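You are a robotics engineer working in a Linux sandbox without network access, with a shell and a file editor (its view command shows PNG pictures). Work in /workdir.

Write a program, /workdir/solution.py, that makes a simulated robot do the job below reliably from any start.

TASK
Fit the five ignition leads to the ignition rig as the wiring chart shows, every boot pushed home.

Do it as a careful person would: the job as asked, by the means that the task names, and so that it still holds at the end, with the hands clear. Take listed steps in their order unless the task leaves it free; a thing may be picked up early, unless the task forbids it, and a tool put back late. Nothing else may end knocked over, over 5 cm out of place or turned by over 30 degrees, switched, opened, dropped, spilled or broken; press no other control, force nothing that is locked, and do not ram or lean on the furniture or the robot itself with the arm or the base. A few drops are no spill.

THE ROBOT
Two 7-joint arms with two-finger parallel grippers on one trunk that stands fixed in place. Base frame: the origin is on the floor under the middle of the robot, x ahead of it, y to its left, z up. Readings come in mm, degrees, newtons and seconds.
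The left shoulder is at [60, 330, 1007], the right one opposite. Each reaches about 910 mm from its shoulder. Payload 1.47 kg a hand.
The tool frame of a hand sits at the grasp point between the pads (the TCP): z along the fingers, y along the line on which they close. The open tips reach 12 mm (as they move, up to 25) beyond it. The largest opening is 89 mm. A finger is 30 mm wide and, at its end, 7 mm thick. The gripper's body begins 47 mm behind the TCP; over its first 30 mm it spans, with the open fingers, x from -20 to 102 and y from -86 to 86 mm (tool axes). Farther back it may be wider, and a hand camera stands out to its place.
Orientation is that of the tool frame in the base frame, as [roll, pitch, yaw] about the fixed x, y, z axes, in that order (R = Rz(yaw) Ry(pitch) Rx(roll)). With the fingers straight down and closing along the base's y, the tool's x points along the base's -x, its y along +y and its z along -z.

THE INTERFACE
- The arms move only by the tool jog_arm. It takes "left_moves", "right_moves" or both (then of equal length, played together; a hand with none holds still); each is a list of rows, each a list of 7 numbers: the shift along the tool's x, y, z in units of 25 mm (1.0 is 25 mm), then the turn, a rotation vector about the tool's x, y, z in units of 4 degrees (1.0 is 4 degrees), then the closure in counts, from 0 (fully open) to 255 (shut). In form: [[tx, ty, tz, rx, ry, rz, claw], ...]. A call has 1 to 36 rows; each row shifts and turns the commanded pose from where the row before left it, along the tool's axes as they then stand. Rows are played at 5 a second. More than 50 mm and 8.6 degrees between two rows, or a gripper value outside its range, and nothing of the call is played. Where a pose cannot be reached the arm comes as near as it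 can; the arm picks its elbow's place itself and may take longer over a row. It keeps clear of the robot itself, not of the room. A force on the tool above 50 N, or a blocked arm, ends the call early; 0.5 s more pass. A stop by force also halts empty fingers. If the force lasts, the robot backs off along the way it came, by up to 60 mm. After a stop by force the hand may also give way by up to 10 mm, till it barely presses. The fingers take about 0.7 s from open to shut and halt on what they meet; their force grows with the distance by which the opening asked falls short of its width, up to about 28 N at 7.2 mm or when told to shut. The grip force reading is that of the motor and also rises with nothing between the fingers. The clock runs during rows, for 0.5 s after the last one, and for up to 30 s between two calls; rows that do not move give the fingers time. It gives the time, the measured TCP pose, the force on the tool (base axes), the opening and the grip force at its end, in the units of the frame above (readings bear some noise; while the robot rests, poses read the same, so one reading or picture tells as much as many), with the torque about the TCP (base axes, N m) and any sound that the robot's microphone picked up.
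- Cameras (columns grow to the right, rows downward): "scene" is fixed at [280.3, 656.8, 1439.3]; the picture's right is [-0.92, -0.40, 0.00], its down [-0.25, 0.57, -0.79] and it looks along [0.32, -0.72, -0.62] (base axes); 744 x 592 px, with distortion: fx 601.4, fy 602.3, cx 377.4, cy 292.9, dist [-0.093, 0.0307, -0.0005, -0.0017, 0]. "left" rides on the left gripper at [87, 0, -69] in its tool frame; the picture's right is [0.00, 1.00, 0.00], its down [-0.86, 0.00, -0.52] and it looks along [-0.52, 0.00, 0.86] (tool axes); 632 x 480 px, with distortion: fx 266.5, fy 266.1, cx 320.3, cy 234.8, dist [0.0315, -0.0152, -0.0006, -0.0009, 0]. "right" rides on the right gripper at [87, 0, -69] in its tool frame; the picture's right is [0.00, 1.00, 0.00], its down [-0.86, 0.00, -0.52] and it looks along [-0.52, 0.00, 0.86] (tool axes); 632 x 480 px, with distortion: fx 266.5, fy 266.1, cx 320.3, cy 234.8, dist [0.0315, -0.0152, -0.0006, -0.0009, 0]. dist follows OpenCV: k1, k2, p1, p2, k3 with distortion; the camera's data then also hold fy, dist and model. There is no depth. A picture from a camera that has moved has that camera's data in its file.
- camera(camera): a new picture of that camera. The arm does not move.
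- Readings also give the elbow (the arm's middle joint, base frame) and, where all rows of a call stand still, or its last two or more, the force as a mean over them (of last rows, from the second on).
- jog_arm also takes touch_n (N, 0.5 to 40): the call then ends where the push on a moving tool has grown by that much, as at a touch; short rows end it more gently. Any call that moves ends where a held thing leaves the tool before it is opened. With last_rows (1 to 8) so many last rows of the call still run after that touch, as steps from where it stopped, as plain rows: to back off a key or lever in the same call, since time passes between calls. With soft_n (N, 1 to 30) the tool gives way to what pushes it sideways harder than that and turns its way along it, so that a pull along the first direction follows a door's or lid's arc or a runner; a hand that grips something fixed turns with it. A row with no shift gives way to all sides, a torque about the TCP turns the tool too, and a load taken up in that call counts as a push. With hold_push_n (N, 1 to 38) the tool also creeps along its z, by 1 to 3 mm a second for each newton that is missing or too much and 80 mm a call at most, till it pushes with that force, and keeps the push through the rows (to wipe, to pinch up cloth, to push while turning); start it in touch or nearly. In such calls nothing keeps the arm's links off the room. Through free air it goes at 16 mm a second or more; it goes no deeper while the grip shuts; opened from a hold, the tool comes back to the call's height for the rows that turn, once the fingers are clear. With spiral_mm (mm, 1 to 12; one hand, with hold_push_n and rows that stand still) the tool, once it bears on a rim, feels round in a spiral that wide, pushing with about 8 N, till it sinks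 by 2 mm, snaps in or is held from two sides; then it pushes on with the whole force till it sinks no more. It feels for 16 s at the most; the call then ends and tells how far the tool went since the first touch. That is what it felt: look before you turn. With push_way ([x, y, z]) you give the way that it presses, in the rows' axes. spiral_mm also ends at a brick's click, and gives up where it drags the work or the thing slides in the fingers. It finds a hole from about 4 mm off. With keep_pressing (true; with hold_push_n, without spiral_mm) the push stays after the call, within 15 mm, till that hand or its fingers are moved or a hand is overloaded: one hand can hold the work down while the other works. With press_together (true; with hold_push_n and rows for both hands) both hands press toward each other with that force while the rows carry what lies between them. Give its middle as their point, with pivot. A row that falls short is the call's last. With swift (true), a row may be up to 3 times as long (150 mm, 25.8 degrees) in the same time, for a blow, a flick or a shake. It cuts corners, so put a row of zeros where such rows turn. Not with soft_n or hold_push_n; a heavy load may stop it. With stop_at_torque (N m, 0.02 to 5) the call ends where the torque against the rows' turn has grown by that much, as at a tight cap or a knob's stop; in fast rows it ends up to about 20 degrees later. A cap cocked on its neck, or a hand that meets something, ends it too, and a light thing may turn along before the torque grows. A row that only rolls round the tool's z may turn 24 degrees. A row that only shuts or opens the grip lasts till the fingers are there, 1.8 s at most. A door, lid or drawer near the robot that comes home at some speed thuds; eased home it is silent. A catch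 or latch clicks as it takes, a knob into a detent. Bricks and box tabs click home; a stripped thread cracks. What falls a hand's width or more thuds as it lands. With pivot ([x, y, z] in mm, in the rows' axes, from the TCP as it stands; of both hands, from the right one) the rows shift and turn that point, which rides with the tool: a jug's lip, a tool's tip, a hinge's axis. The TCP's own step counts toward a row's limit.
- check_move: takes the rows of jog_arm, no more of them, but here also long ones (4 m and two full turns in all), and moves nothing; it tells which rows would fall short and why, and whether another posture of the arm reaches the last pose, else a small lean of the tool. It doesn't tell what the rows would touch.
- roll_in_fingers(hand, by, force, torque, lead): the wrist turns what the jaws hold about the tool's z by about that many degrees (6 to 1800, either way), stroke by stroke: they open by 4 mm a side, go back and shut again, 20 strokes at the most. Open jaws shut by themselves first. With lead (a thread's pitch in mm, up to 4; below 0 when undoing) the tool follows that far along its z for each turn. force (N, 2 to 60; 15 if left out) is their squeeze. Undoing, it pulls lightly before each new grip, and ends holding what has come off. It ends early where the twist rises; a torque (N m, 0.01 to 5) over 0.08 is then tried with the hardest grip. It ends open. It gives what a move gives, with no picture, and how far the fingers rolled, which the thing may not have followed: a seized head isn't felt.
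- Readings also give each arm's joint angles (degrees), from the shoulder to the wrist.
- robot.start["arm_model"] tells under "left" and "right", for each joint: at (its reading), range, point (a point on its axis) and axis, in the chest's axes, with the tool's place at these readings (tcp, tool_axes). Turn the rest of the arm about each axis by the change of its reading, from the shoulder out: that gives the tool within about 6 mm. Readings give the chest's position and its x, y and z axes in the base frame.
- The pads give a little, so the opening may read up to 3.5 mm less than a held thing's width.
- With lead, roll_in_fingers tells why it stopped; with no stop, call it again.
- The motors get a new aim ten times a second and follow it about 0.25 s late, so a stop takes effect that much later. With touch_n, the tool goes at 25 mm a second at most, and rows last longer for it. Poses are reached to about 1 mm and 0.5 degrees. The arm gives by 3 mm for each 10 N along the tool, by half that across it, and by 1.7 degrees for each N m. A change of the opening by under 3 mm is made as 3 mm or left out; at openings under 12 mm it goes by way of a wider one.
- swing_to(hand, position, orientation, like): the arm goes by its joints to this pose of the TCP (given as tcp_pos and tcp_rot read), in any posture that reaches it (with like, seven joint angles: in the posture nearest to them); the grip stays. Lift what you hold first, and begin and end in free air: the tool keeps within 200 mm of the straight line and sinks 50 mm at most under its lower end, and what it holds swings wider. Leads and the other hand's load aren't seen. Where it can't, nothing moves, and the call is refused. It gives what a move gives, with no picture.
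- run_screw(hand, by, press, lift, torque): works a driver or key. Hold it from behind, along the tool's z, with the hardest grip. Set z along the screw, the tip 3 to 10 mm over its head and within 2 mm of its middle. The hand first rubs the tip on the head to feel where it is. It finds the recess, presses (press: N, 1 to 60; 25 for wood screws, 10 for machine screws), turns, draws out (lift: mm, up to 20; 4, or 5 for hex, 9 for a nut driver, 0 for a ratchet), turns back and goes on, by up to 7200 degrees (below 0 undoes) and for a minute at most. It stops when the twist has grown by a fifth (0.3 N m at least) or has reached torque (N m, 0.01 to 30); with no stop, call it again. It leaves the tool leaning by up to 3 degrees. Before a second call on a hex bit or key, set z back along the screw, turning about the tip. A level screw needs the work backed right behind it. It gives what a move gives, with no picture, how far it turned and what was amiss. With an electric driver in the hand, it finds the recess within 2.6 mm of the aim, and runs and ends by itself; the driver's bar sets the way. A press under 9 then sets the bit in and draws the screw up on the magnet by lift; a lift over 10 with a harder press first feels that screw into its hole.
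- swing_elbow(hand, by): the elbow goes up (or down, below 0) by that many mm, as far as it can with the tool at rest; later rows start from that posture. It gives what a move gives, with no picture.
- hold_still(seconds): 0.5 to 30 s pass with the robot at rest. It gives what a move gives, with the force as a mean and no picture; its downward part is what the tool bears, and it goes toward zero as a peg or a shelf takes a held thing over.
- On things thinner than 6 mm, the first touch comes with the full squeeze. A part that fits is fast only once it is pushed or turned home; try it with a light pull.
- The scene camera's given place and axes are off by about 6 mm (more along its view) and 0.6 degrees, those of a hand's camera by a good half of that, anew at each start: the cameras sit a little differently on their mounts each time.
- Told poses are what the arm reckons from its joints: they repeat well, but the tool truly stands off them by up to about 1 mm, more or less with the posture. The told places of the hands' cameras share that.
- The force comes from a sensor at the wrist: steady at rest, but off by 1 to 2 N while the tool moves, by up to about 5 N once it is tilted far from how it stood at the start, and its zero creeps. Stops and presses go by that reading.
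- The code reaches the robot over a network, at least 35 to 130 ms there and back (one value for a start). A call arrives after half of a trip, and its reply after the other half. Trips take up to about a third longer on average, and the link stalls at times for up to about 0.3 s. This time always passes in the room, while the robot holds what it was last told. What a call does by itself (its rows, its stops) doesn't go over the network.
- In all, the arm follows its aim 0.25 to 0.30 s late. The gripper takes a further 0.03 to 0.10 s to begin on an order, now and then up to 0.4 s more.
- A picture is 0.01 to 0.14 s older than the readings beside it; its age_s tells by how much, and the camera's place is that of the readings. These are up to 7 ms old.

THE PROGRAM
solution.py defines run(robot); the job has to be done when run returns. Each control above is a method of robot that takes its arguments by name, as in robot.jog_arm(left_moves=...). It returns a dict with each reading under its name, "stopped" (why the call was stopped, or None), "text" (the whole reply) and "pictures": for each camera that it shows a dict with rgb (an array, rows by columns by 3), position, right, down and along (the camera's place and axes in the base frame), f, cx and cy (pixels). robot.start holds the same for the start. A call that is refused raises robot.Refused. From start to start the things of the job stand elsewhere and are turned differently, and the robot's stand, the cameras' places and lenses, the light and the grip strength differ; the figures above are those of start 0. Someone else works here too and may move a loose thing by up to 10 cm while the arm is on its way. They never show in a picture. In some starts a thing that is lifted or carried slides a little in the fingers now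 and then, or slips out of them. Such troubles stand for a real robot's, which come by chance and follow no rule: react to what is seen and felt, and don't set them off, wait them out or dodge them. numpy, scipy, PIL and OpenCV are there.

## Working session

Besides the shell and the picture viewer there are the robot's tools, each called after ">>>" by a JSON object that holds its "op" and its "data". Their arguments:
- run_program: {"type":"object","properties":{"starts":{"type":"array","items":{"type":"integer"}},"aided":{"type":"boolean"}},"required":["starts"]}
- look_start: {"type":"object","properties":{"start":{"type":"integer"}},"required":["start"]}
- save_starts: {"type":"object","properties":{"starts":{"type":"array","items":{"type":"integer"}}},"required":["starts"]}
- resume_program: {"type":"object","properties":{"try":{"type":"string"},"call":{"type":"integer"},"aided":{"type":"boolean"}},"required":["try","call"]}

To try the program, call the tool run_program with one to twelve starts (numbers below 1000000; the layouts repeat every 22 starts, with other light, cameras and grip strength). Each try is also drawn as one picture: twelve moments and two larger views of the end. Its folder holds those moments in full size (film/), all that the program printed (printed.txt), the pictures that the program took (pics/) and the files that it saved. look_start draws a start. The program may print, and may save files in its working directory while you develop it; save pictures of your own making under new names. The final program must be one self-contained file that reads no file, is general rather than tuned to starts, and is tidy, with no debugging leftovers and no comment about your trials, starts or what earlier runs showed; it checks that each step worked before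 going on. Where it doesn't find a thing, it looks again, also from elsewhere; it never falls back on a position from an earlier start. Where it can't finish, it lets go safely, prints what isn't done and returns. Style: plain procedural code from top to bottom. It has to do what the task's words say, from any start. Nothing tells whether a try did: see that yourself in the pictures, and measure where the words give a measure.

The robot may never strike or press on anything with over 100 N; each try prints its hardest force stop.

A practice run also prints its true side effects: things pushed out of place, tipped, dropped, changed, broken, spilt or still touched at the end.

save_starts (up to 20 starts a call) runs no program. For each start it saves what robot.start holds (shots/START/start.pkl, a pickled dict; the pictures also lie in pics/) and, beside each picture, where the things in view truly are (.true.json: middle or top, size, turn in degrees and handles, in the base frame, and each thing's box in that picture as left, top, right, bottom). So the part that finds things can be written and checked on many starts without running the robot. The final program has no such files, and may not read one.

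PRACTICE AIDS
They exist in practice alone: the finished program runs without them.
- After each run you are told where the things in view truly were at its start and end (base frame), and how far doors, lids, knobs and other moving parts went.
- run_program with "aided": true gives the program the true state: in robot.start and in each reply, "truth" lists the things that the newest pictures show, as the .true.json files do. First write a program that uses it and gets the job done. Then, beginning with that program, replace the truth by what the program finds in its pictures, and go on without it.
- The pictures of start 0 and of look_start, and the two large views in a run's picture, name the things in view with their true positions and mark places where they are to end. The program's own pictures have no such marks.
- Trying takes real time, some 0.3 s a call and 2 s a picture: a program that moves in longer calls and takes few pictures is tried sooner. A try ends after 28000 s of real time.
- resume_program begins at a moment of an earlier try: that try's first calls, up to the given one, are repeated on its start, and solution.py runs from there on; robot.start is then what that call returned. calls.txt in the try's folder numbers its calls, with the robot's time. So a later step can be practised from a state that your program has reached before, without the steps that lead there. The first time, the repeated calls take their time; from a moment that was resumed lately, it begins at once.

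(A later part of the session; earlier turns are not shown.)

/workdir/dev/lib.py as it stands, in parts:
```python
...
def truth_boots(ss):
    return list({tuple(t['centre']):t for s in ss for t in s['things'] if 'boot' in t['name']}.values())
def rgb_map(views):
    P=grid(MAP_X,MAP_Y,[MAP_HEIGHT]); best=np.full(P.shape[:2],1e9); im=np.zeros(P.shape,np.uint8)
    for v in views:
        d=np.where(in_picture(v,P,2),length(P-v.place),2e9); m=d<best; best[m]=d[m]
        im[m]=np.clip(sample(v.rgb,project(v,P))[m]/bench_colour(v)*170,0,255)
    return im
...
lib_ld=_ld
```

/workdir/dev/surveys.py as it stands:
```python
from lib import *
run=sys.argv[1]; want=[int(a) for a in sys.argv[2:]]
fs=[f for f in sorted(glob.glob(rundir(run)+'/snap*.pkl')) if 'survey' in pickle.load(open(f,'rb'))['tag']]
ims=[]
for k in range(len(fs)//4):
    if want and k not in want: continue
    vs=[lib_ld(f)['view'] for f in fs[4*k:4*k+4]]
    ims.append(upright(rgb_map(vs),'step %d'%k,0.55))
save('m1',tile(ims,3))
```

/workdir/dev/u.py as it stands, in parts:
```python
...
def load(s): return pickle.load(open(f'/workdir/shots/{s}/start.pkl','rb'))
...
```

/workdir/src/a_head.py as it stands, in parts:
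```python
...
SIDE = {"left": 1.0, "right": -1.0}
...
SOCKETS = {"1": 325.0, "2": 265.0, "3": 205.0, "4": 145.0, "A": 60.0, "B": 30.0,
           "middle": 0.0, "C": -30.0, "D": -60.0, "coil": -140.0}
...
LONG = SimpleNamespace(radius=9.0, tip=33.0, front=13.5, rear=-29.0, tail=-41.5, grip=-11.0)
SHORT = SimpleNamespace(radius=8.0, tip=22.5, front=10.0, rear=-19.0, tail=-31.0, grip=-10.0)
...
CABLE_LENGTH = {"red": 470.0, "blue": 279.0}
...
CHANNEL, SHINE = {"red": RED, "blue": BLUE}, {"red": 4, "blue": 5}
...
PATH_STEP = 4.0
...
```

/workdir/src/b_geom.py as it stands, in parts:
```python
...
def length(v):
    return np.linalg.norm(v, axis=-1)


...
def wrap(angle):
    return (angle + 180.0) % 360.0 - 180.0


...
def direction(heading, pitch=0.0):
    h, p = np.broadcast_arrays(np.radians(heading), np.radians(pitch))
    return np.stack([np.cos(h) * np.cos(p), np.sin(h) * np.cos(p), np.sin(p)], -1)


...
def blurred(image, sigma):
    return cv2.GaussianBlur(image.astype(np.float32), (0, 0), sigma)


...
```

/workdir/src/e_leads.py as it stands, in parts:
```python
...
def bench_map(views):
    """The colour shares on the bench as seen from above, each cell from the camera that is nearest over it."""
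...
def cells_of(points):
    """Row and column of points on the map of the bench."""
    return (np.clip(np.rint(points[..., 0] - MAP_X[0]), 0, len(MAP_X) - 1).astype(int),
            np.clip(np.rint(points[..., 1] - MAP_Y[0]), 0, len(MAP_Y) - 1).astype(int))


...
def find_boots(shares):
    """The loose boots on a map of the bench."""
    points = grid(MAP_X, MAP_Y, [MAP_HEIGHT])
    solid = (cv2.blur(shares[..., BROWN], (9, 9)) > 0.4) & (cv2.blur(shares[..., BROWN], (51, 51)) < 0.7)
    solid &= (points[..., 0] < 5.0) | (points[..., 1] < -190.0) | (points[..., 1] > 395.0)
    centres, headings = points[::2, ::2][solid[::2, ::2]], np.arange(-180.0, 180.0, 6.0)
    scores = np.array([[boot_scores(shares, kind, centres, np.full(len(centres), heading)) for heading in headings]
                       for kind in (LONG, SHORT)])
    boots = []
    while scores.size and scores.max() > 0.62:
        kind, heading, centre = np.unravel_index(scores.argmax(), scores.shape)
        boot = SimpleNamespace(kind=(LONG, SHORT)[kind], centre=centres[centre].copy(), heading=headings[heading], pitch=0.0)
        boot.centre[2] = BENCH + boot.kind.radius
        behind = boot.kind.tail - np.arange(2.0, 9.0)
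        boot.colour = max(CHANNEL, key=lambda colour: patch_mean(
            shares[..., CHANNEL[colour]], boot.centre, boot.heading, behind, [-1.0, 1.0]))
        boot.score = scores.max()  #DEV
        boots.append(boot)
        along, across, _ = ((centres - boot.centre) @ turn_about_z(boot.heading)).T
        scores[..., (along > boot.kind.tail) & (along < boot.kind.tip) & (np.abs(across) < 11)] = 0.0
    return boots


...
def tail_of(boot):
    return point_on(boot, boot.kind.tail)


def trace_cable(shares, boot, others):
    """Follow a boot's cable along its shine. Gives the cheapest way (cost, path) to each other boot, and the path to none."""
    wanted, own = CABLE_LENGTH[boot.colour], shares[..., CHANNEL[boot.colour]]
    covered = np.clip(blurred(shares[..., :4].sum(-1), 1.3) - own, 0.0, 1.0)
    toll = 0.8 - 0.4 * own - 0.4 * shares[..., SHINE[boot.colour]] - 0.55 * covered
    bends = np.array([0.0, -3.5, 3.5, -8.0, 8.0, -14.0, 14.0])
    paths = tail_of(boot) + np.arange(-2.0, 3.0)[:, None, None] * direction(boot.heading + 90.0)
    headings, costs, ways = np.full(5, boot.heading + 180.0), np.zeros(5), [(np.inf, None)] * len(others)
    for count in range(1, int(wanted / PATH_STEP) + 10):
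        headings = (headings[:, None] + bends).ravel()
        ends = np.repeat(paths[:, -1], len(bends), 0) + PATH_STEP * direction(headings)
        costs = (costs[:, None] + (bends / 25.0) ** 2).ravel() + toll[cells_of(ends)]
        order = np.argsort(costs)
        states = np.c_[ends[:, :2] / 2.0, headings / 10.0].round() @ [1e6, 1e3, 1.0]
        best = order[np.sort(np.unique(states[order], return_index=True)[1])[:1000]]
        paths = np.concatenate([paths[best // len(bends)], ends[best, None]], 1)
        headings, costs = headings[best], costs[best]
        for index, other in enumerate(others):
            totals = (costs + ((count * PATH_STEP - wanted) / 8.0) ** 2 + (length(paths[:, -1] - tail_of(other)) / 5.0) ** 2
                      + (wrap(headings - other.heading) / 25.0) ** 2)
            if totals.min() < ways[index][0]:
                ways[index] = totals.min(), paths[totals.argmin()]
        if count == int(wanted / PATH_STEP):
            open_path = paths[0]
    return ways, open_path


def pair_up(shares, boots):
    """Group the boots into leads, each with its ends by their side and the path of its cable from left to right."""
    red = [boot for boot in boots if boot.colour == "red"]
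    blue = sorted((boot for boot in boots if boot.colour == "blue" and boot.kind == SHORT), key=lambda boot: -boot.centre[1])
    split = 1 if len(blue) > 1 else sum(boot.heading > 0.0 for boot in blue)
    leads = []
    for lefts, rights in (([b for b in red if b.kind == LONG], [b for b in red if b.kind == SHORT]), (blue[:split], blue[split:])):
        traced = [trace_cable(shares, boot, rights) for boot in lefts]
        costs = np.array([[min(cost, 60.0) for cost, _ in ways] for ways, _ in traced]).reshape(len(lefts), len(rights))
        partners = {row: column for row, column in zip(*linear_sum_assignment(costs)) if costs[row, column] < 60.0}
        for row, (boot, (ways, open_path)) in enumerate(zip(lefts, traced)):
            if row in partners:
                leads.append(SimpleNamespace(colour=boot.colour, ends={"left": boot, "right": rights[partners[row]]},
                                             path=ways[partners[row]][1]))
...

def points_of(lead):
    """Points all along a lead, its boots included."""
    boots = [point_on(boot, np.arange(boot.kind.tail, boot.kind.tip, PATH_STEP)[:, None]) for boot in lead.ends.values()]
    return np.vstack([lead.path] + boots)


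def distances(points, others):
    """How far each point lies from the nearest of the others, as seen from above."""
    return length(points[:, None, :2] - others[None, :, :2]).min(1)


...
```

View /workdir/v/m1.png

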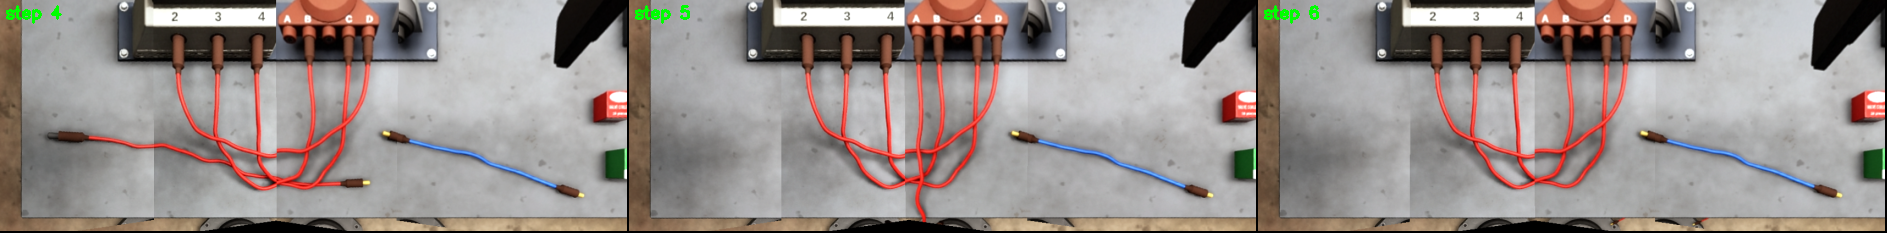

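```bash
cd /workdir && for s in 76 72; do grep -B8 -E "SETBACK the (fingers missed|lead does not)" runs/016_start$s/log.txt | sed -E 's/J \[[^]]*\]//g' | grep -vE "OUT|LEAD|CHOICE|survey" | cut -c1-150; done
```

```text
   REPUSH 4 1.5
  #273 438.4 take_seated L [-26.1 145.6  88.8] [ 0.2  0.1 -0.1] F [-0.1  0.1 -0.3] w 22.0   
   GRASP left 9.0 along -12.0 turn 0.0 lean 0.0 roll 0.0 depth 6.5
  #274 440.1 close_on L [-27.1 145.4  47.9] [ 0.2  0.1 -0.2] F [0.  0.3 0.3] w 22.0   
  #275 443.1 close_on L [-27.2 145.7  19.8] [-0.  -0.   0.1] F [-0.1  0.   0. ] w 22.0   
  #276 444.3 set_opening L [-27.5 145.   19.9] [-0.  -0.2  0.6] F [0.  0.3 0.2] w 0.0   
  #277 445.5 set_opening L [-27.5 145.   19.9] [-0.  -0.2  0.6] F [-0.1  0.2  0.2] w 22.0   
SETBACK the fingers missed the lead
--
   REPUSH 4 -1.5
  #290 462.6 take_seated L [-25.  146.1  88.3] [0.4 0.1 0.6] F [-0.2  0.4  0. ] w 21.7   
   GRASP left 9.0 along -12.0 turn 0.0 lean 0.0 roll 0.0 depth 6.5
  #291 464.4 close_on L [-25.5 145.2  48. ] [-0.2  0.3  0. ] F [0.  0.4 0.1] w 21.7   
  #292 467.4 close_on L [-25.3 144.5  19. ] [-0.2 -0.1 -0.2] F [0.  0.  0.2] w 21.7   
  #293 468.5 set_opening L [-25.3 144.4  19. ] [-0.2 -0.1 -0.2] F [0.  0.  0.3] w 0.0   
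  #294 470.3 set_opening L [-25.3 144.5  19.1] [-0.2 -0.1 -0.2] F [ 0.1 -0.   0.1] w 22.0   
SETBACK the fingers missed the lead
--
  #448 698.9 hover R [-63.9 -32.8  26.9] [-3.4  0.  -0.1] F [-0.1  0.2 -0.3] w 88.7   
  #449 pic 76 right ['hover', 'aim_at_cable']
   GRASP right 3.5 along 0.0 turn 0.0 lean 0.0 roll 0.0 depth 2.3
  #450 700.7 close_on R [-64.3 -30.8  -5.1] [-3.4  0.  -0.1] F [ 0.   0.1 -0.3] w 13.7   
  #451 704.0 close_on R [-63.9 -30.4 -32.3] [-3.9  0.   0. ] F [-0.2  0.2  0. ] w 13.7  row 12 (right hand): the force on the tool changed by as much 
  #452 704.8 close_on R [-63.6 -30.2 -31.6] [-3.9  0.   0. ] F [-0.1  0.2 -0.5] w 13.7   
  #453 706.0 set_opening R [-63.4 -31.1 -31.4] [-3.9  0.   0. ] F [-0.2  0.4 -0.6] w 0.0   
  #454 707.1 set_opening R [-63.5 -31.1 -31.4] [-3.9  0.   0. ] F [-0.2  0.3 -0.6] w 14.1   
SETBACK the fingers missed the lead
--
   SHIFT 3.5 right red 3.5 [-79.4 -32.4 -55.7] -> [-147.7  -47.6  -59.2] -63 38
  #467 730.0 hover R [-79.5 -31.1  27.1] [-3.5 -0.4  0.3] F [ 0.   0.3 -0.3] w 88.3   
  #468 pic 81 right ['hover', 'aim_at_cable']
   GRASP right 3.5 along 0.0 turn 0.0 lean 0.0 roll 0.0 depth 2.3
  #469 731.8 close_on R [-79.2 -30.4  -4.9] [-3.3  0.1  0. ] F [ 0.   0.2 -0.4] w 14.1   
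  #470 734.8 close_on R [-79.3 -30.7 -32.2] [-3.3  0.1  0. ] F [0.1 0.1 0.5] w 14.1   
  #471 736.6 set_opening R [-79.4 -30.7 -32.2] [-3.3  0.1  0. ] F [-0.1  0.4 -0.2] w 0.0   
  #472 737.7 set_opening R [-79.3 -30.7 -32.2] [-3.3  0.1  0. ] F [ 0.   0.3 -0.1] w 14.1   
SETBACK the fingers missed the lead
--
   SHIFT 3.7 right red 3.5 [-94.7 -31.5 -55.7] -> [-154.4  -33.1  -59.2] -63 41
  #486 761.2 hover R [-94.8 -31.6  27.1] [-2.9 -0.1 -0.1] F [-0.1  0.3 -0.2] w 88.7   
  #487 pic 86 right ['hover', 'aim_at_cable']
   GRASP right 3.5 along 0.0 turn 0.0 lean 0.0 roll 0.0 depth 2.3
  #488 763.1 close_on R [-94.8 -28.   -5.6] [-2.9 -0.1 -0.1] F [ 0.   0.2 -0.4] w 13.7   
  #489 766.0 close_on R [-94.6 -28.8 -31.8] [-2.9 -0.1 -0.1] F [ 0.   0.1 -0.4] w 13.7   
  #490 767.2 set_opening R [-94.7 -28.8 -31.8] [-3.4 -0.1 -0.1] F [-0.3  0.1 -0.3] w 2.1   
  #491 768.4 set_opening R [-94.6 -28.8 -31.8] [-3.4 -0.1 -0.1] F [ 0.   0.2 -0.3] w 14.1   
SETBACK the fingers missed the lead
--
   SHIFT 3.9 right red 3.5 [-110.3  -29.2  -55.7] -> [-161.9  -18.9  -59.2] -63 48
  #527 829.0 hover R [-110.7  -29.7   26.2] [-13.7   0.2  -0.2] F [-0.1  0.  -0.4] w 88.3   
  #528 pic 96 right ['hover', 'aim_at_cable']
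   GRASP right 3.5 along 0.0 turn 0.0 lean 0.0 roll 0.0 depth 2.3
  #529 830.8 close_on R [-110.9  -30.8   -4.9] [-14.1   0.2  -0.2] F [-0.1  0.2 -0.4] w 14.4   
  #530 833.8 close_on R [-110.7  -29.6  -32.7] [-14.1  -0.1   0.2] F [0.2 0.2 0.1] w 14.4   
  #531 834.9 set_opening R [-110.9  -29.5  -32.8] [-14.1  -0.1   0.2] F [-0.1  0.2 -0.3] w 1.1   
  #532 836.1 set_opening R [-110.8  -29.6  -32.7] [-14.1  -0.1   0.2] F [ 0.1  0.1 -0.1] w 14.4   
SETBACK the fingers missed the lead
   SHIFT 13.9 right red 3.5 [-67.8  36.6 -55.7] -> [-182.4 -135.1  -59.2] -79 71
  #652 1040.2 hover R [-66.7  37.   26.9] [-0.4  0.1  0.1] F [0.2 0.4 0.2] w 88.8   ['stops so far: 1']
  #653 pic 96 right ['hover', 'aim_at_cable']
SETBACK the lead does not lie free
--
   SHIFT 4.6 right red 3.5 [-81.3  38.3 -55.7] -> [-184.    14.7  -59.2] -62 71
  #666 1068.3 hover R [-82.4  38.2  26.8] [-4.2 -0.1 -0.1] F [ 0.   0.8 -0.1] w 88.8   ['stops so far: 1']
  #667 pic 101 right ['hover', 'aim_at_cable']
SETBACK the lead does not lie free
--
   SHIFT 4.9 right red 3.5 [-99.9  38.8 -55.7] -> [-156.    30.2  -59.2] -82 71
  #680 1097.4 hover R [-99.8  39.6  27.6] [ 1.  -0.1  0.2] F [0.2 0.8 0.2] w 88.8   ['stops so far: 1']
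  #681 pic 106 right ['hover', 'aim_at_cable']
   GRASP right 3.5 along 0.0 turn 0.0 lean 0.0 roll 0.0 depth 2.3
  #682 1099.5 close_on R [-100.2   32.6   -5.6] [1.  0.2 0. ] F [0.3 0.5 0.4] w 13.6   ['stops so far: 1']
  #683 1102.5 close_on R [-99.9  32.6 -32.3] [ 0.9 -0.2 -0.2] F [0.7 0.8 0.5] w 13.6   ['stops so far: 1']
  #684 1103.8 set_opening R [-99.9  32.7 -32.3] [ 0.9 -0.2 -0.2] F [0.6 0.8 0.5] w 0.0   ['stops so far: 1']
  #685 1105.0 set_opening R [-99.9  32.7 -32.3] [ 0.9 -0.2 -0.2] F [0.7 0.9 0.3] w 14.0   ['stops so far: 1']
SETBACK the fingers missed the lead
```

```bash
cd /workdir && sed -i 's/0.55))/float(os.environ.get("SC",0.55))))/; s/tile(ims,3)/tile(ims,int(os.environ.get("COLS",3)))/' dev/surveys.py && SC=0.7 COLS=2 python dev/surveys.py 016_start76 2 3 6 7 8 11 12 13
```

```text
(no output)
```

View /workdir/v/m1.png

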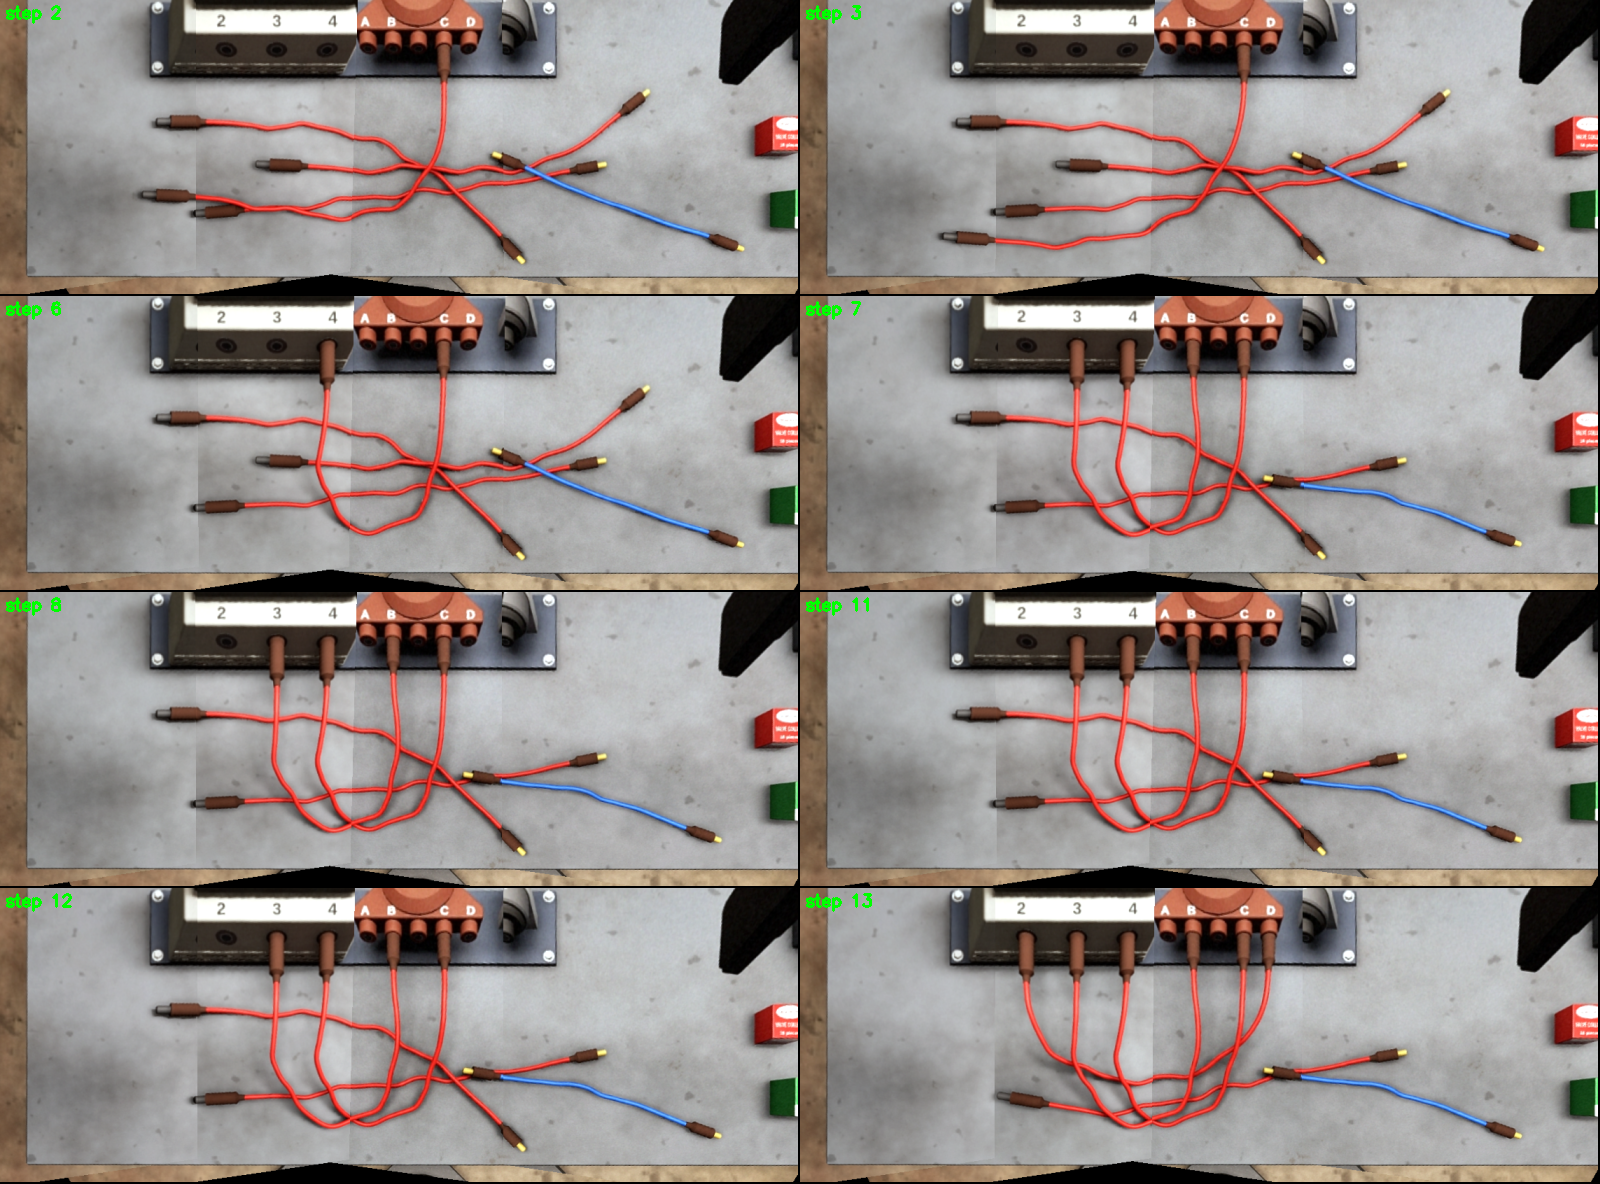

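```bash
cd /workdir && awk '/^STEP red 2 D 0 t 690.8/,/^STEP red 2 D 0 t 722/' runs/016_start76/log.txt | grep -E "LEAD|CHOICE|SHIFT"; awk '/^STEP red 2 D 0 t 851.9/,/TAUT/' runs/016_start76/log.txt | grep -E "LEAD|CHOICE|SHIFT"; awk '/^STEP red 1 A 0 t 1031.5/,/^STEP red 1 A 0 t 1059/' runs/016_start72/log.txt | grep -E "LEAD|CHOICE|SHIFT";  awk '/^STEP red 2 D 0 t 379.5/,/^STEP red 2 D 0 t 484.5/' runs/016_start71/log.txt | grep -E "LEAD|CHOICE|SHIFT"; awk '/^STEP red 3 B 0 t 215.4/,/^STEP red 3 B 0 t 263/' runs/016_start70/log.txt | grep -E "LEAD|CHOICE|SHIFT"
cat > dev/t35.py <<'E'
# all surveys of a batch: boots found against the truth; cached
from lib import *
out=[]
for d in sorted(glob.glob('/workdir/runs/%s_start*'%sys.argv[1])):
    run=os.path.basename(d)
    fs=[f for f in sorted(glob.glob(d+'/snap*.pkl')) if 'survey' in pickle.load(open(f,'rb'))['tag']]
    last=None
    for k in range(len(fs)//4):
        ss=[lib_ld(f) for f in fs[4*k:4*k+4]]
        tb=truth_boots(ss); key=sorted(tuple(b['centre']) for b in tb)
        if key==last: continue
        last=key
        vs=[s['view'] for s in ss]
        out.append(dict(run=run,k=k,shares=bench_map(vs).astype(np.float16),rgb=rgb_map(vs),seated=set(ss[0]['seated']),truth=tb,things=[t for s in ss for t in s['things']],rig=ss[0]['rig'],files=fs[4*k:4*k+4]))
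pickle.dump(out,open('/workdir/dev/surv_%s.pkl'%sys.argv[1],'wb')); print(len(out))
E
python dev/t35.py 016
```

```text
   LEAD red bur 0 ('l', [-190.0, 292.0], 90)
   LEAD red bur 22 ('l', [-64.0, 342.0], 90) ('r', [-250.0, -136.0], -138)
   LEAD red bur 73 ('r', [-130.0, -244.0], -78)
   LEAD blue bur 4 ('l', [-154.0, -84.0], 78) ('r', [-238.0, -410.0], -108)
   CHOICE 2.2 shift 3.2 [-64.  -33.5] [-140.3  -61.8]
   CHOICE 5.1 fit [-64. 342.]
   CHOICE 5.8 shift 4.3 [-79.4 110.9] [-203.8  112.4]
   SHIFT 3.2 right red 3.5 [-64.  -33.5 -55.7] -> [-140.3  -61.8  -59.2] -63 36
   LEAD red bur 56 ('l', [-190.0, 292.0], 90) ('r', [-130.0, -244.0], -78)
   LEAD red bur 0 ('l', [-64.0, 342.0], 90) ('r', [-250.0, -136.0], -138)
   LEAD blue bur 4 ('l', [-154.0, -84.0], 78) ('r', [-238.0, -410.0], -108)
   CHOICE 5.7 fit [-190.  292.]
   CHOICE 1.1 fit [-64. 342.]
   LEAD red bur 11 ('l', [-150.0, 402.0], 66) ('r', [-206.0, -122.0], -78)
   LEAD red bur 109 ('r', [-36.0, 170.0], 90)
   LEAD blue bur 23 ('r', [-30.0, -166.0], -84)
   CHOICE 10.9 fit [-150.  402.]
   CHOICE 7.6 shift 4.5 [-67.8  36.6] [-180.3    7.6]
   CHOICE 7.5 shift 13.9 [-67.8  36.6] [-182.4 -135.1]
   CHOICE inf shift inf
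   SHIFT 13.9 right red 3.5 [-67.8  36.6 -55.7] -> [-182.4 -135.1  -59.2] -79 71
   LEAD red bur 32 ('l', [-134.0, 372.0], 90) ('r', [-140.0, -160.0], -84)
   LEAD red bur 14 ('l', [-114.0, 382.0], 84) ('r', [-152.0, -150.0], -96)
   LEAD blue bur 34 ('r', [-228.0, -446.0], -108)
   CHOICE 6.4 shift 7.1 [-133.2  270.6] [-215.7  327.1]
   CHOICE 6.4 shift 6.7 [-134.5  258.7] [-212.4  313.2]
   SHIFT 6.7 left red 3.5 [-134.5  258.7  -55.7] -> [-212.4  313.2  -59.2] 103 71
   LEAD red bur 54 ('l', [-246.0, 422.0], 108) ('r', [-150.0, -106.0], -84)
   LEAD red bur 40 ('l', [-224.0, 438.0], 96) ('r', [-164.0, -100.0], -84)
   LEAD blue bur 0 ('l', [-132.0, -122.0], 72) ('r', [-230.0, -448.0], -108)
   CHOICE 8.0 shift 10.9 [-224.4  339.6] [-154.1  380.1]
   CHOICE 7.8 shift 9.0 [-224.  438.] [-80. 460.]
   SHIFT 9.0 left red 9.0 [-224.   438.   -50.2] -> [-80.  460.  -59.2] 75 37
   LEAD red bur 0 ('l', [-250.0, 448.0], 90) ('r', [-218.0, -90.0], -78)
   LEAD red bur 8 ('l', [-80.0, 274.0], 78) ('r', [-184.0, -256.0], -108)
   LEAD red bur 0 ('l', [-130.0, 346.0], 84) ('r', [-28.0, -168.0], -60)
   LEAD blue bur 21 ('l', [-38.0, 144.0], 84) ('r', [-52.0, -190.0], -96)
   CHOICE 2.4 fit [-250.  448.]
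   CHOICE 3.9 fit [-80. 274.]
   CHOICE 1.5 shift 2.4 [ -74.6 -100.6] [-108.2 -102.4]
   CHOICE 4.1 shift 2.6 [ -52. -190.] [-240. -450.]
   SHIFT 2.4 right red 3.5 [ -74.6 -100.6  -55.7] -> [-108.2 -102.4  -59.2] -85 34
132
```

```bash
cd /workdir && cp -r src src_v2 && python - <<'E'
import re
p='src/e_leads.py'; s=open(p).read()
old=s[s.index('def trace_cable'):s.index('def points_of')]
new='''def trace_cable(shares, boot, others):
    """Follow a boot's cable along its shine. Gives the best way (cost, path) to each of the other boots, or to none."""
    wanted, own = CABLE_LENGTH[boot.colour], shares[..., CHANNEL[boot.colour]]
    covered = np.clip(blurred(shares[..., :4].sum(-1), 1.3) - own, 0.0, 1.0)
    toll = 0.8 - 0.4 * own - 0.4 * shares[..., SHINE[boot.colour]] - 0.55 * covered
    bends = np.array([0.0, -3.5, 3.5, -8.0, 8.0, -14.0, 14.0])
    paths = tail_of(boot) + np.arange(-2.0, 3.0)[:, None, None] * direction(boot.heading + 90.0)
    headings, costs, ways = np.full(5, boot.heading + 180.0), np.zeros(5), [(np.inf, None)] * len(others)
    for count in range(1, int(wanted / PATH_STEP) + (10 if others else 1)):
        headings = (headings[:, None] + bends).ravel()
        ends = np.repeat(paths[:, -1], len(bends), 0) + PATH_STEP * direction(headings)
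        costs = (costs[:, None] + (bends / 25.0) ** 2).ravel() + toll[cells_of(ends)]
        lacking = distances(ends, np.array([tail_of(other) for other in others])) + count * PATH_STEP - wanted if others else 0.0
        order = np.argsort(costs + (np.maximum(lacking, 0.0) / 10.0) ** 2)
        states = np.c_[ends[:, :2] / 2.0, headings / 10.0].round() @ [1e6, 1e3, 1.0]
        best = order[np.sort(np.unique(states[order], return_index=True)[1])[:1000]]
        paths = np.concatenate([paths[best // len(bends)], ends[best, None]], 1)
        headings, costs = headings[best], costs[best]
        for index, other in enumerate(others):
            totals = (costs + ((count * PATH_STEP - wanted) / 8.0) ** 2 + (length(paths[:, -1] - tail_of(other)) / 5.0) ** 2
                      + (wrap(headings - other.heading) / 25.0) ** 2)
            if totals.min() < ways[index][0]:
                ways[index] = totals.min(), paths[totals.argmin()]
    return ways or [(costs[0], paths[0])]


def pair_up(shares, boots):
    """Group the boots into leads, each with its ends by their side and the path of its cable from left to right."""
    red = [boot for boot in boots if boot.colour == "red"]
    blue = sorted((boot for boot in boots if boot.colour == "blue" and boot.kind == SHORT), key=lambda boot: -boot.centre[1])
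    split = 1 if len(blue) > 1 else sum(boot.heading > 0.0 for boot in blue)
    leads = []
    for lefts, rights in (([b for b in red if b.kind == LONG], [b for b in red if b.kind == SHORT]), (blue[:split], blue[split:])):
        ways = [[trace_cable(shares, left, [right])[0] for right in rights] for left in lefts]
        costs = np.array([[min(cost, 60.0) for cost, _ in row] for row in ways]).reshape(len(lefts), len(rights))
        pairs = [(row, column) for row, column in zip(*linear_sum_assignment(costs)) if costs[row, column] < 60.0]
        for row, column in pairs:
            leads.append(SimpleNamespace(colour=lefts[row].colour, ends={"left": lefts[row], "right": rights[column]},
                                         path=ways[row][column][1]))
            leads[-1].cost = costs[row, column]  #DEV
        for side, ends, paired in (("left", lefts, [row for row, _ in pairs]), ("right", rights, [column for _, column in pairs])):
            leads += [SimpleNamespace(colour=boot.colour, ends={side: boot}, path=trace_cable(shares, boot, [])[0][1][::int(SIDE[side])])
                      for index, boot in enumerate(ends) if index not in paired]
    return leads


'''
s=s.replace(old,new)
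s=s.replace("behind = boot.kind.tail - np.arange(2.0, 9.0)","behind = boot.kind.tail - np.arange(2.0, 26.0)")
open(p,'w').write(s)
E
cat > dev/t36.py <<'E'
from lib import *
S=pickle.load(open('/workdir/dev/surv_016.pkl','rb'))
part=int(sys.argv[1])
for i,r in enumerate(S):
    if i%2!=part: continue
    sh=r['shares'].astype(np.float32); t0=time.time()
    seated=r['seated']
    boots=[b for b in find_boots(sh) if not (b.centre[0]>-50 and abs(direction(b.heading)[0])>0.85 and any(abs(b.centre[1]-SOCKETS[s])<35 for s in seated))]
    t1=time.time(); leads=pair_up(sh,boots); t2=time.time()
    loose=[t for t in r['truth'] if not (t['c'][0]>-20 and t['c'][2]>-10)]
    missed=[t['c'].round() for t in loose if not any(length(b.centre[:2]-t['c'][:2])<15 for b in boots)]
    extra=[b.centre.round() for b in boots if not any(length(b.centre[:2]-t['c'][:2])<15 for t in loose)]
    print(i,r['run'][-2:],r['k'],len(seated),'%.1f %.1f'%(t1-t0,t2-t1),[(l.colour[0],''.join(e[0] for e in l.ends),round(getattr(l,'cost',-1))) for l in leads],'MISS' if missed else '',*missed,'EXTRA' if extra else '',*extra,flush=True)
E
cd dev; (OMP_NUM_THREADS=1 python t36.py 0 > /tmp/a0 & OMP_NUM_THREADS=1 python t36.py 1 > /tmp/a1; wait); sort -n /tmp/a0 /tmp/a1 | sed "s/[',]//g" | cut -c1-170
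```

```text
0 66 0 0 5.6 10.7 [(r lr 3) (r lr 3) (r lr 9) (r lr 4) (b lr 5)]  
1 66 1 0 6.2 12.2 [(r lr 4) (r lr 4) (r lr 5) (r lr 6) (b lr 2)]  
2 66 2 0 4.9 9.6 [(r lr 3) (r lr 3) (r lr 4) (r lr 8) (b lr 1)]  
3 66 3 2 11.3 9.7 [(r lr 3) (r lr 4) (r lr 5) (b lr 2)]  
4 66 4 4 4.3 2.0 [(r lr 3) (r lr 8) (b lr 2)]  
5 66 5 6 6.1 0.5 [(r lr 3) (b lr 2)]  
6 66 6 8 4.4 0.6 [(b lr 2)]  
7 66 7 9 3.2 0.4 [(b r -1)]  
8 66 8 10 7.8 0.0 []  
9 67 0 0 10.1 12.7 [(r lr 7) (r lr 6) (r lr 3) (r lr 7) (b lr 3)]  
10 67 1 0 3.0 6.6 [(r lr 3) (r lr 4) (r lr 4) (r lr 5) (b lr 3)]  
11 67 2 2 3.6 4.5 [(r lr 6) (r lr 3) (r lr 5) (b lr 3)]  
12 67 3 2 3.1 4.5 [(r lr 5) (r lr 3) (r lr 5) (b lr 2)]  
13 67 4 4 5.0 2.3 [(r lr 3) (r lr 7) (b lr 3)]  
14 67 5 4 4.0 2.1 [(r lr 3) (r lr 6) (b lr 2)]  
15 67 6 6 3.5 0.5 [(r lr 3) (b lr 3)]  
16 67 7 8 5.3 0.3 [(b lr 3)]  
17 67 8 9 3.2 0.2 [(b r -1)]  
18 67 9 9 4.8 0.0 [] MISS [-329.  -63.  -73.] 
19 67 10 9 4.0 0.0 [] MISS [-400.    3. -789.] [-610. -260. -789.] 
20 68 0 0 7.0 11.2 [(r lr 3) (r lr 5) (r lr 6) (r lr 5) (b lr 8)]  
21 68 1 0 4.3 7.1 [(r lr 4) (r lr 5) (r lr 5) (r lr 7) (b lr 4)]  
22 68 2 0 4.3 6.5 [(r lr 3) (r lr 5) (r lr 5) (r lr 7) (b lr 4)]  
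23 68 3 2 4.0 5.0 [(r lr 3) (r lr 4) (r lr 4) (r l -1) (b lr 5)]  
24 68 4 2 3.2 3.3 [(r lr 3) (r lr 6) (r lr 5) (b lr 6)]  
25 68 5 4 4.0 1.4 [(r lr 7) (r lr 6) (b lr 8)]  
26 68 6 6 4.8 0.6 [(r lr 8) (b lr 11)]  
27 68 7 8 3.0 0.1 [(b lr 13)]  
28 68 8 8 3.0 0.2 [(b lr 4)]  
29 68 9 8 2.2 0.3 [(b lr 3)]  
30 68 10 9 3.6 0.1 [(b r -1)]  
31 68 11 10 3.7 0.0 []  
32 69 0 0 3.7 6.5 [(r lr 5) (r lr 5) (r lr 4) (r lr 5) (b lr 4)]  
33 69 1 2 5.4 3.8 [(r lr 4) (r lr 3) (r lr 5) (b lr 5)]  
34 69 2 4 4.7 2.4 [(r lr 6) (r lr 3) (b lr 6)]  
35 69 3 4 4.5 2.9 [(r lr 3) (r lr 5) (b lr 6)]  
36 69 4 6 5.5 1.0 [(r lr 3) (b lr 8)]  
37 69 5 6 5.5 1.1 [(r lr 3) (b lr 8)]  
38 69 6 8 4.0 0.2 [(b lr 9)]  
39 69 7 8 6.4 0.4 [(b lr 2)]  
40 69 8 9 3.0 0.1 [(b r -1)]  
41 69 9 10 4.4 0.0 []  
42 70 0 0 3.8 6.6 [(r lr 4) (r lr 3) (r lr 5) (r lr 5) (b lr 8)]  
43 70 1 2 6.5 6.4 [(r lr 2) (r lr 5) (r lr 4) (b lr 9)]  
44 70 2 2 4.4 4.9 [(r lr 3) (r lr 7) (r lr 6) (b lr 7)]  
45 70 3 4 7.2 3.1 [(r lr 3) (r lr 6) (b lr 8)]  
46 70 4 6 4.1 0.6 [(r lr 3) (b lr 9)]  
47 70 5 8 6.1 0.4 [(b lr 11)]  
48 70 6 8 4.1 0.2 [(b lr 5)]  
49 70 7 9 5.9 0.2 [(b r -1)]  
50 70 8 10 3.5 0.0 []  
51 71 0 0 6.6 9.9 [(r lr 5) (r lr 9) (r lr 4) (r lr 3) (b lr 9)]  
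52 71 1 0 4.2 6.6 [(r lr 6) (r lr 3) (r lr 6) (r lr 5) (b r -1)] MISS [-135. -122.  -45.] 
53 71 2 2 6.8 6.3 [(r lr 7) (r lr 7) (r lr 6) (b r -1)] MISS [-135. -122.  -45.] 
54 71 3 4 4.4 2.5 [(r lr 7) (r lr 6) (b r -1)] MISS [-131. -121.  -50.] 
55 71 4 4 6.3 2.6 [(r lr 7) (r lr 6) (b lr 2)]  
56 71 5 4 4.4 1.5 [(r lr 6) (r lr 7) (b lr 3)]  
57 71 6 6 4.9 0.6 [(r lr 8) (b lr 2)]  
58 71 7 8 3.7 0.2 [(b lr 2)]  
59 71 8 9 3.6 0.1 [(b r -1)]  
60 71 9 9 2.7 0.1 [(b r -1)]  
61 71 10 10 3.5 0.2 [(b r -1)]  
62 71 11 10 4.1 0.0 []  
63 72 0 0 5.5 6.9 [(r lr 5) (r lr 12) (r lr 8) (r lr 5) (b lr 3)]  
64 72 1 1 5.2 7.4 [(r lr 5) (r lr 11) (r lr 6) (r lr 7) (b lr 4)]  
65 72 2 1 5.0 6.8 [(r lr 8) (r lr 10) (r lr 5) (r l -1) (b lr 6)]  
66 72 3 2 3.6 5.6 [(r lr 9) (r lr 11) (r lr 6) (r r -1) (b r -1)]  
67 72 4 2 4.7 6.4 [(r lr 8) (r lr 10) (r lr 5) (b lr 7)]  
68 72 5 3 3.3 3.1 [(r lr 7) (r lr 5) (r lr 5) (b lr 7)]  
69 72 6 4 6.0 2.6 [(r lr 6) (r lr 5) (b lr 8)]  
70 72 7 6 3.5 0.8 [(r lr 5) (b lr 10)]  
71 72 11 8 3.4 0.3 [(b lr 12)]  
72 72 12 8 3.0 0.2 [(b lr 3)]  
73 72 13 9 4.8 0.2 [(b r -1)]  
74 72 14 10 2.8 0.1 [(b r -1)]  
75 72 15 10 4.9 0.1 [(b r -1)]  
76 72 16 10 3.8 0.1 [(b r -1)]  
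77 72 17 10 3.9 0.2 [(b r -1)]  
78 73 0 0 5.5 9.2 [(r lr 6) (r lr 8) (r lr 6) (r lr 7) (b lr 4)]  
79 73 1 2 5.3 3.7 [(r lr 6) (r lr 8) (r lr 7) (b lr 9)]  
80 73 2 4 5.8 1.7 [(r lr 5) (r lr 9) (b lr 8)]  
81 73 3 4 4.0 1.8 [(r lr 4) (r lr 9) (b lr 5)]  
82 73 4 4 4.6 2.0 [(r lr 4) (r lr 8) (b lr 5)]  
83 73 5 6 3.8 0.5 [(r lr 5) (b lr 4)]  
84 73 6 8 4.4 0.3 [(b lr 5)]  
85 73 7 9 3.7 0.1 [(b r -1)]  
86 73 8 10 4.1 0.0 []  
87 74 0 0 3.3 6.3 [(r lr 3) (r lr 4) (r lr 4) (r lr 6) (b lr 3)]  
88 74 1 0 3.7 8.7 [(r lr 4) (r lr 4) (r lr 5) (r lr 6) (b lr 2)]  
89 74 2 2 4.3 3.4 [(r lr 3) (r lr 4) (r lr 6) (b lr 2)]  
90 74 3 4 3.4 1.6 [(r lr 3) (r lr 6) (b lr 2)]  
91 74 4 6 3.3 0.7 [(r lr 4) (b lr 2)]  
92 74 5 8 3.2 0.2 [(b lr 2)]  
93 74 6 9 3.5 0.1 [(b r -1)]  
94 74 7 10 2.6 0.0 []  
95 75 0 0 3.7 6.8 [(r lr 9) (r lr 6) (r lr 7) (r lr 6) (b lr 9)]  
96 75 1 2 3.9 3.6 [(r lr 7) (r lr 5) (r lr 9) (b lr 7)]  
97 75 2 4 4.2 2.2 [(r lr 9) (r lr 11) (b lr 9)]  
98 75 3 4 3.0 1.5 [(r lr 10) (r lr 11) (b lr 4)]  
99 75 4 6 3.3 0.5 [(r lr 11) (b lr 3)]  
100 75 5 7 3.4 0.2 [(b lr 3)] MISS [-366.   68. -287.] [-367.   65. -286.] [-367.   66. -286.] 
101 75 6 7 3.0 0.5 [(b lr 4)] MISS [-493. -123. -740.] 
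102 76 0 0 5.7 8.0 [(r lr 4) (r lr 8) (r lr 9) (r lr 8) (b lr 5)]  
103 76 1 0 4.1 7.9 [(r lr 3) (r lr 9) (r lr 9) (r lr 7) (b lr 4)]  
104 76 2 1 4.4 5.8 [(r lr 12) (r lr 11) (r lr 10) (r l -1) (b lr 4)]  
105 76 3 2 5.1 4.9 [(r lr 9) (r lr 11) (r lr 11) (r l -1) (b lr 4)]  
106 76 6 2 4.1 3.3 [(r lr 10) (r lr 10) (r lr 9) (b lr 4)]  
107 76 7 4 3.3 2.3 [(r lr 14) (r lr 8) (b lr 4)]  
108 76 11 4 3.7 1.6 [(r lr 14) (r lr 8) (b lr 4)]  
109 76 12 4 5.1 2.7 [(r lr 13) (r lr 8) (b lr 3)]  
110 76 13 6 5.2 0.7 [(r lr 12) (b lr 2)]  
111 76 14 6 5.1 0.6 [(r lr 8) (b lr 4)]  
112 76 15 6 4.6 0.6 [(r lr 7) (b lr 3)]  
113 76 16 8 3.1 0.4 [(b lr 2)]  
114 76 17 9 3.4 0.2 [(b r -1)]  
115 77 0 0 4.5 11.5 [(r lr 4) (r lr 6) (r lr 6) (r lr 6) (b lr 3)]  
116 77 1 2 5.0 5.9 [(r lr 4) (r lr 8) (r lr 7) (b lr 6)]  
117 77 2 4 3.3 2.3 [(r lr 9) (r lr 8) (b lr 8)]  
118 77 3 6 4.6 0.8 [(r lr 6) (b lr 10)]  
119 77 4 8 5.6 0.4 [(b lr 12)]  
120 77 5 8 3.6 0.4 [(b lr 1)]  
121 77 6 9 3.2 0.1 [(b r -1)]  
122 77 7 10 4.1 0.3 [(b r -1)]  
123 77 8 9 2.7 0.1 [(b r -1)]  
124 77 9 10 4.1 0.1 [(b r -1)]  
125 77 10 10 4.8 0.3 [(b r -1)]  
126 77 11 9 3.9 0.2 [(b r -1)]  
127 77 12 9 4.0 0.1 [(b r -1)] MISS [-366.  -49. -147.] 
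128 77 13 8 3.7 0.2 [(b r -1)] MISS [-313. -249.  -61.] 
129 77 14 8 3.1 0.2 [(b lr 3)]  
130 77 15 9 3.8 0.1 [(b r -1)]  
131 77 16 10 4.5 0.0 []  
```

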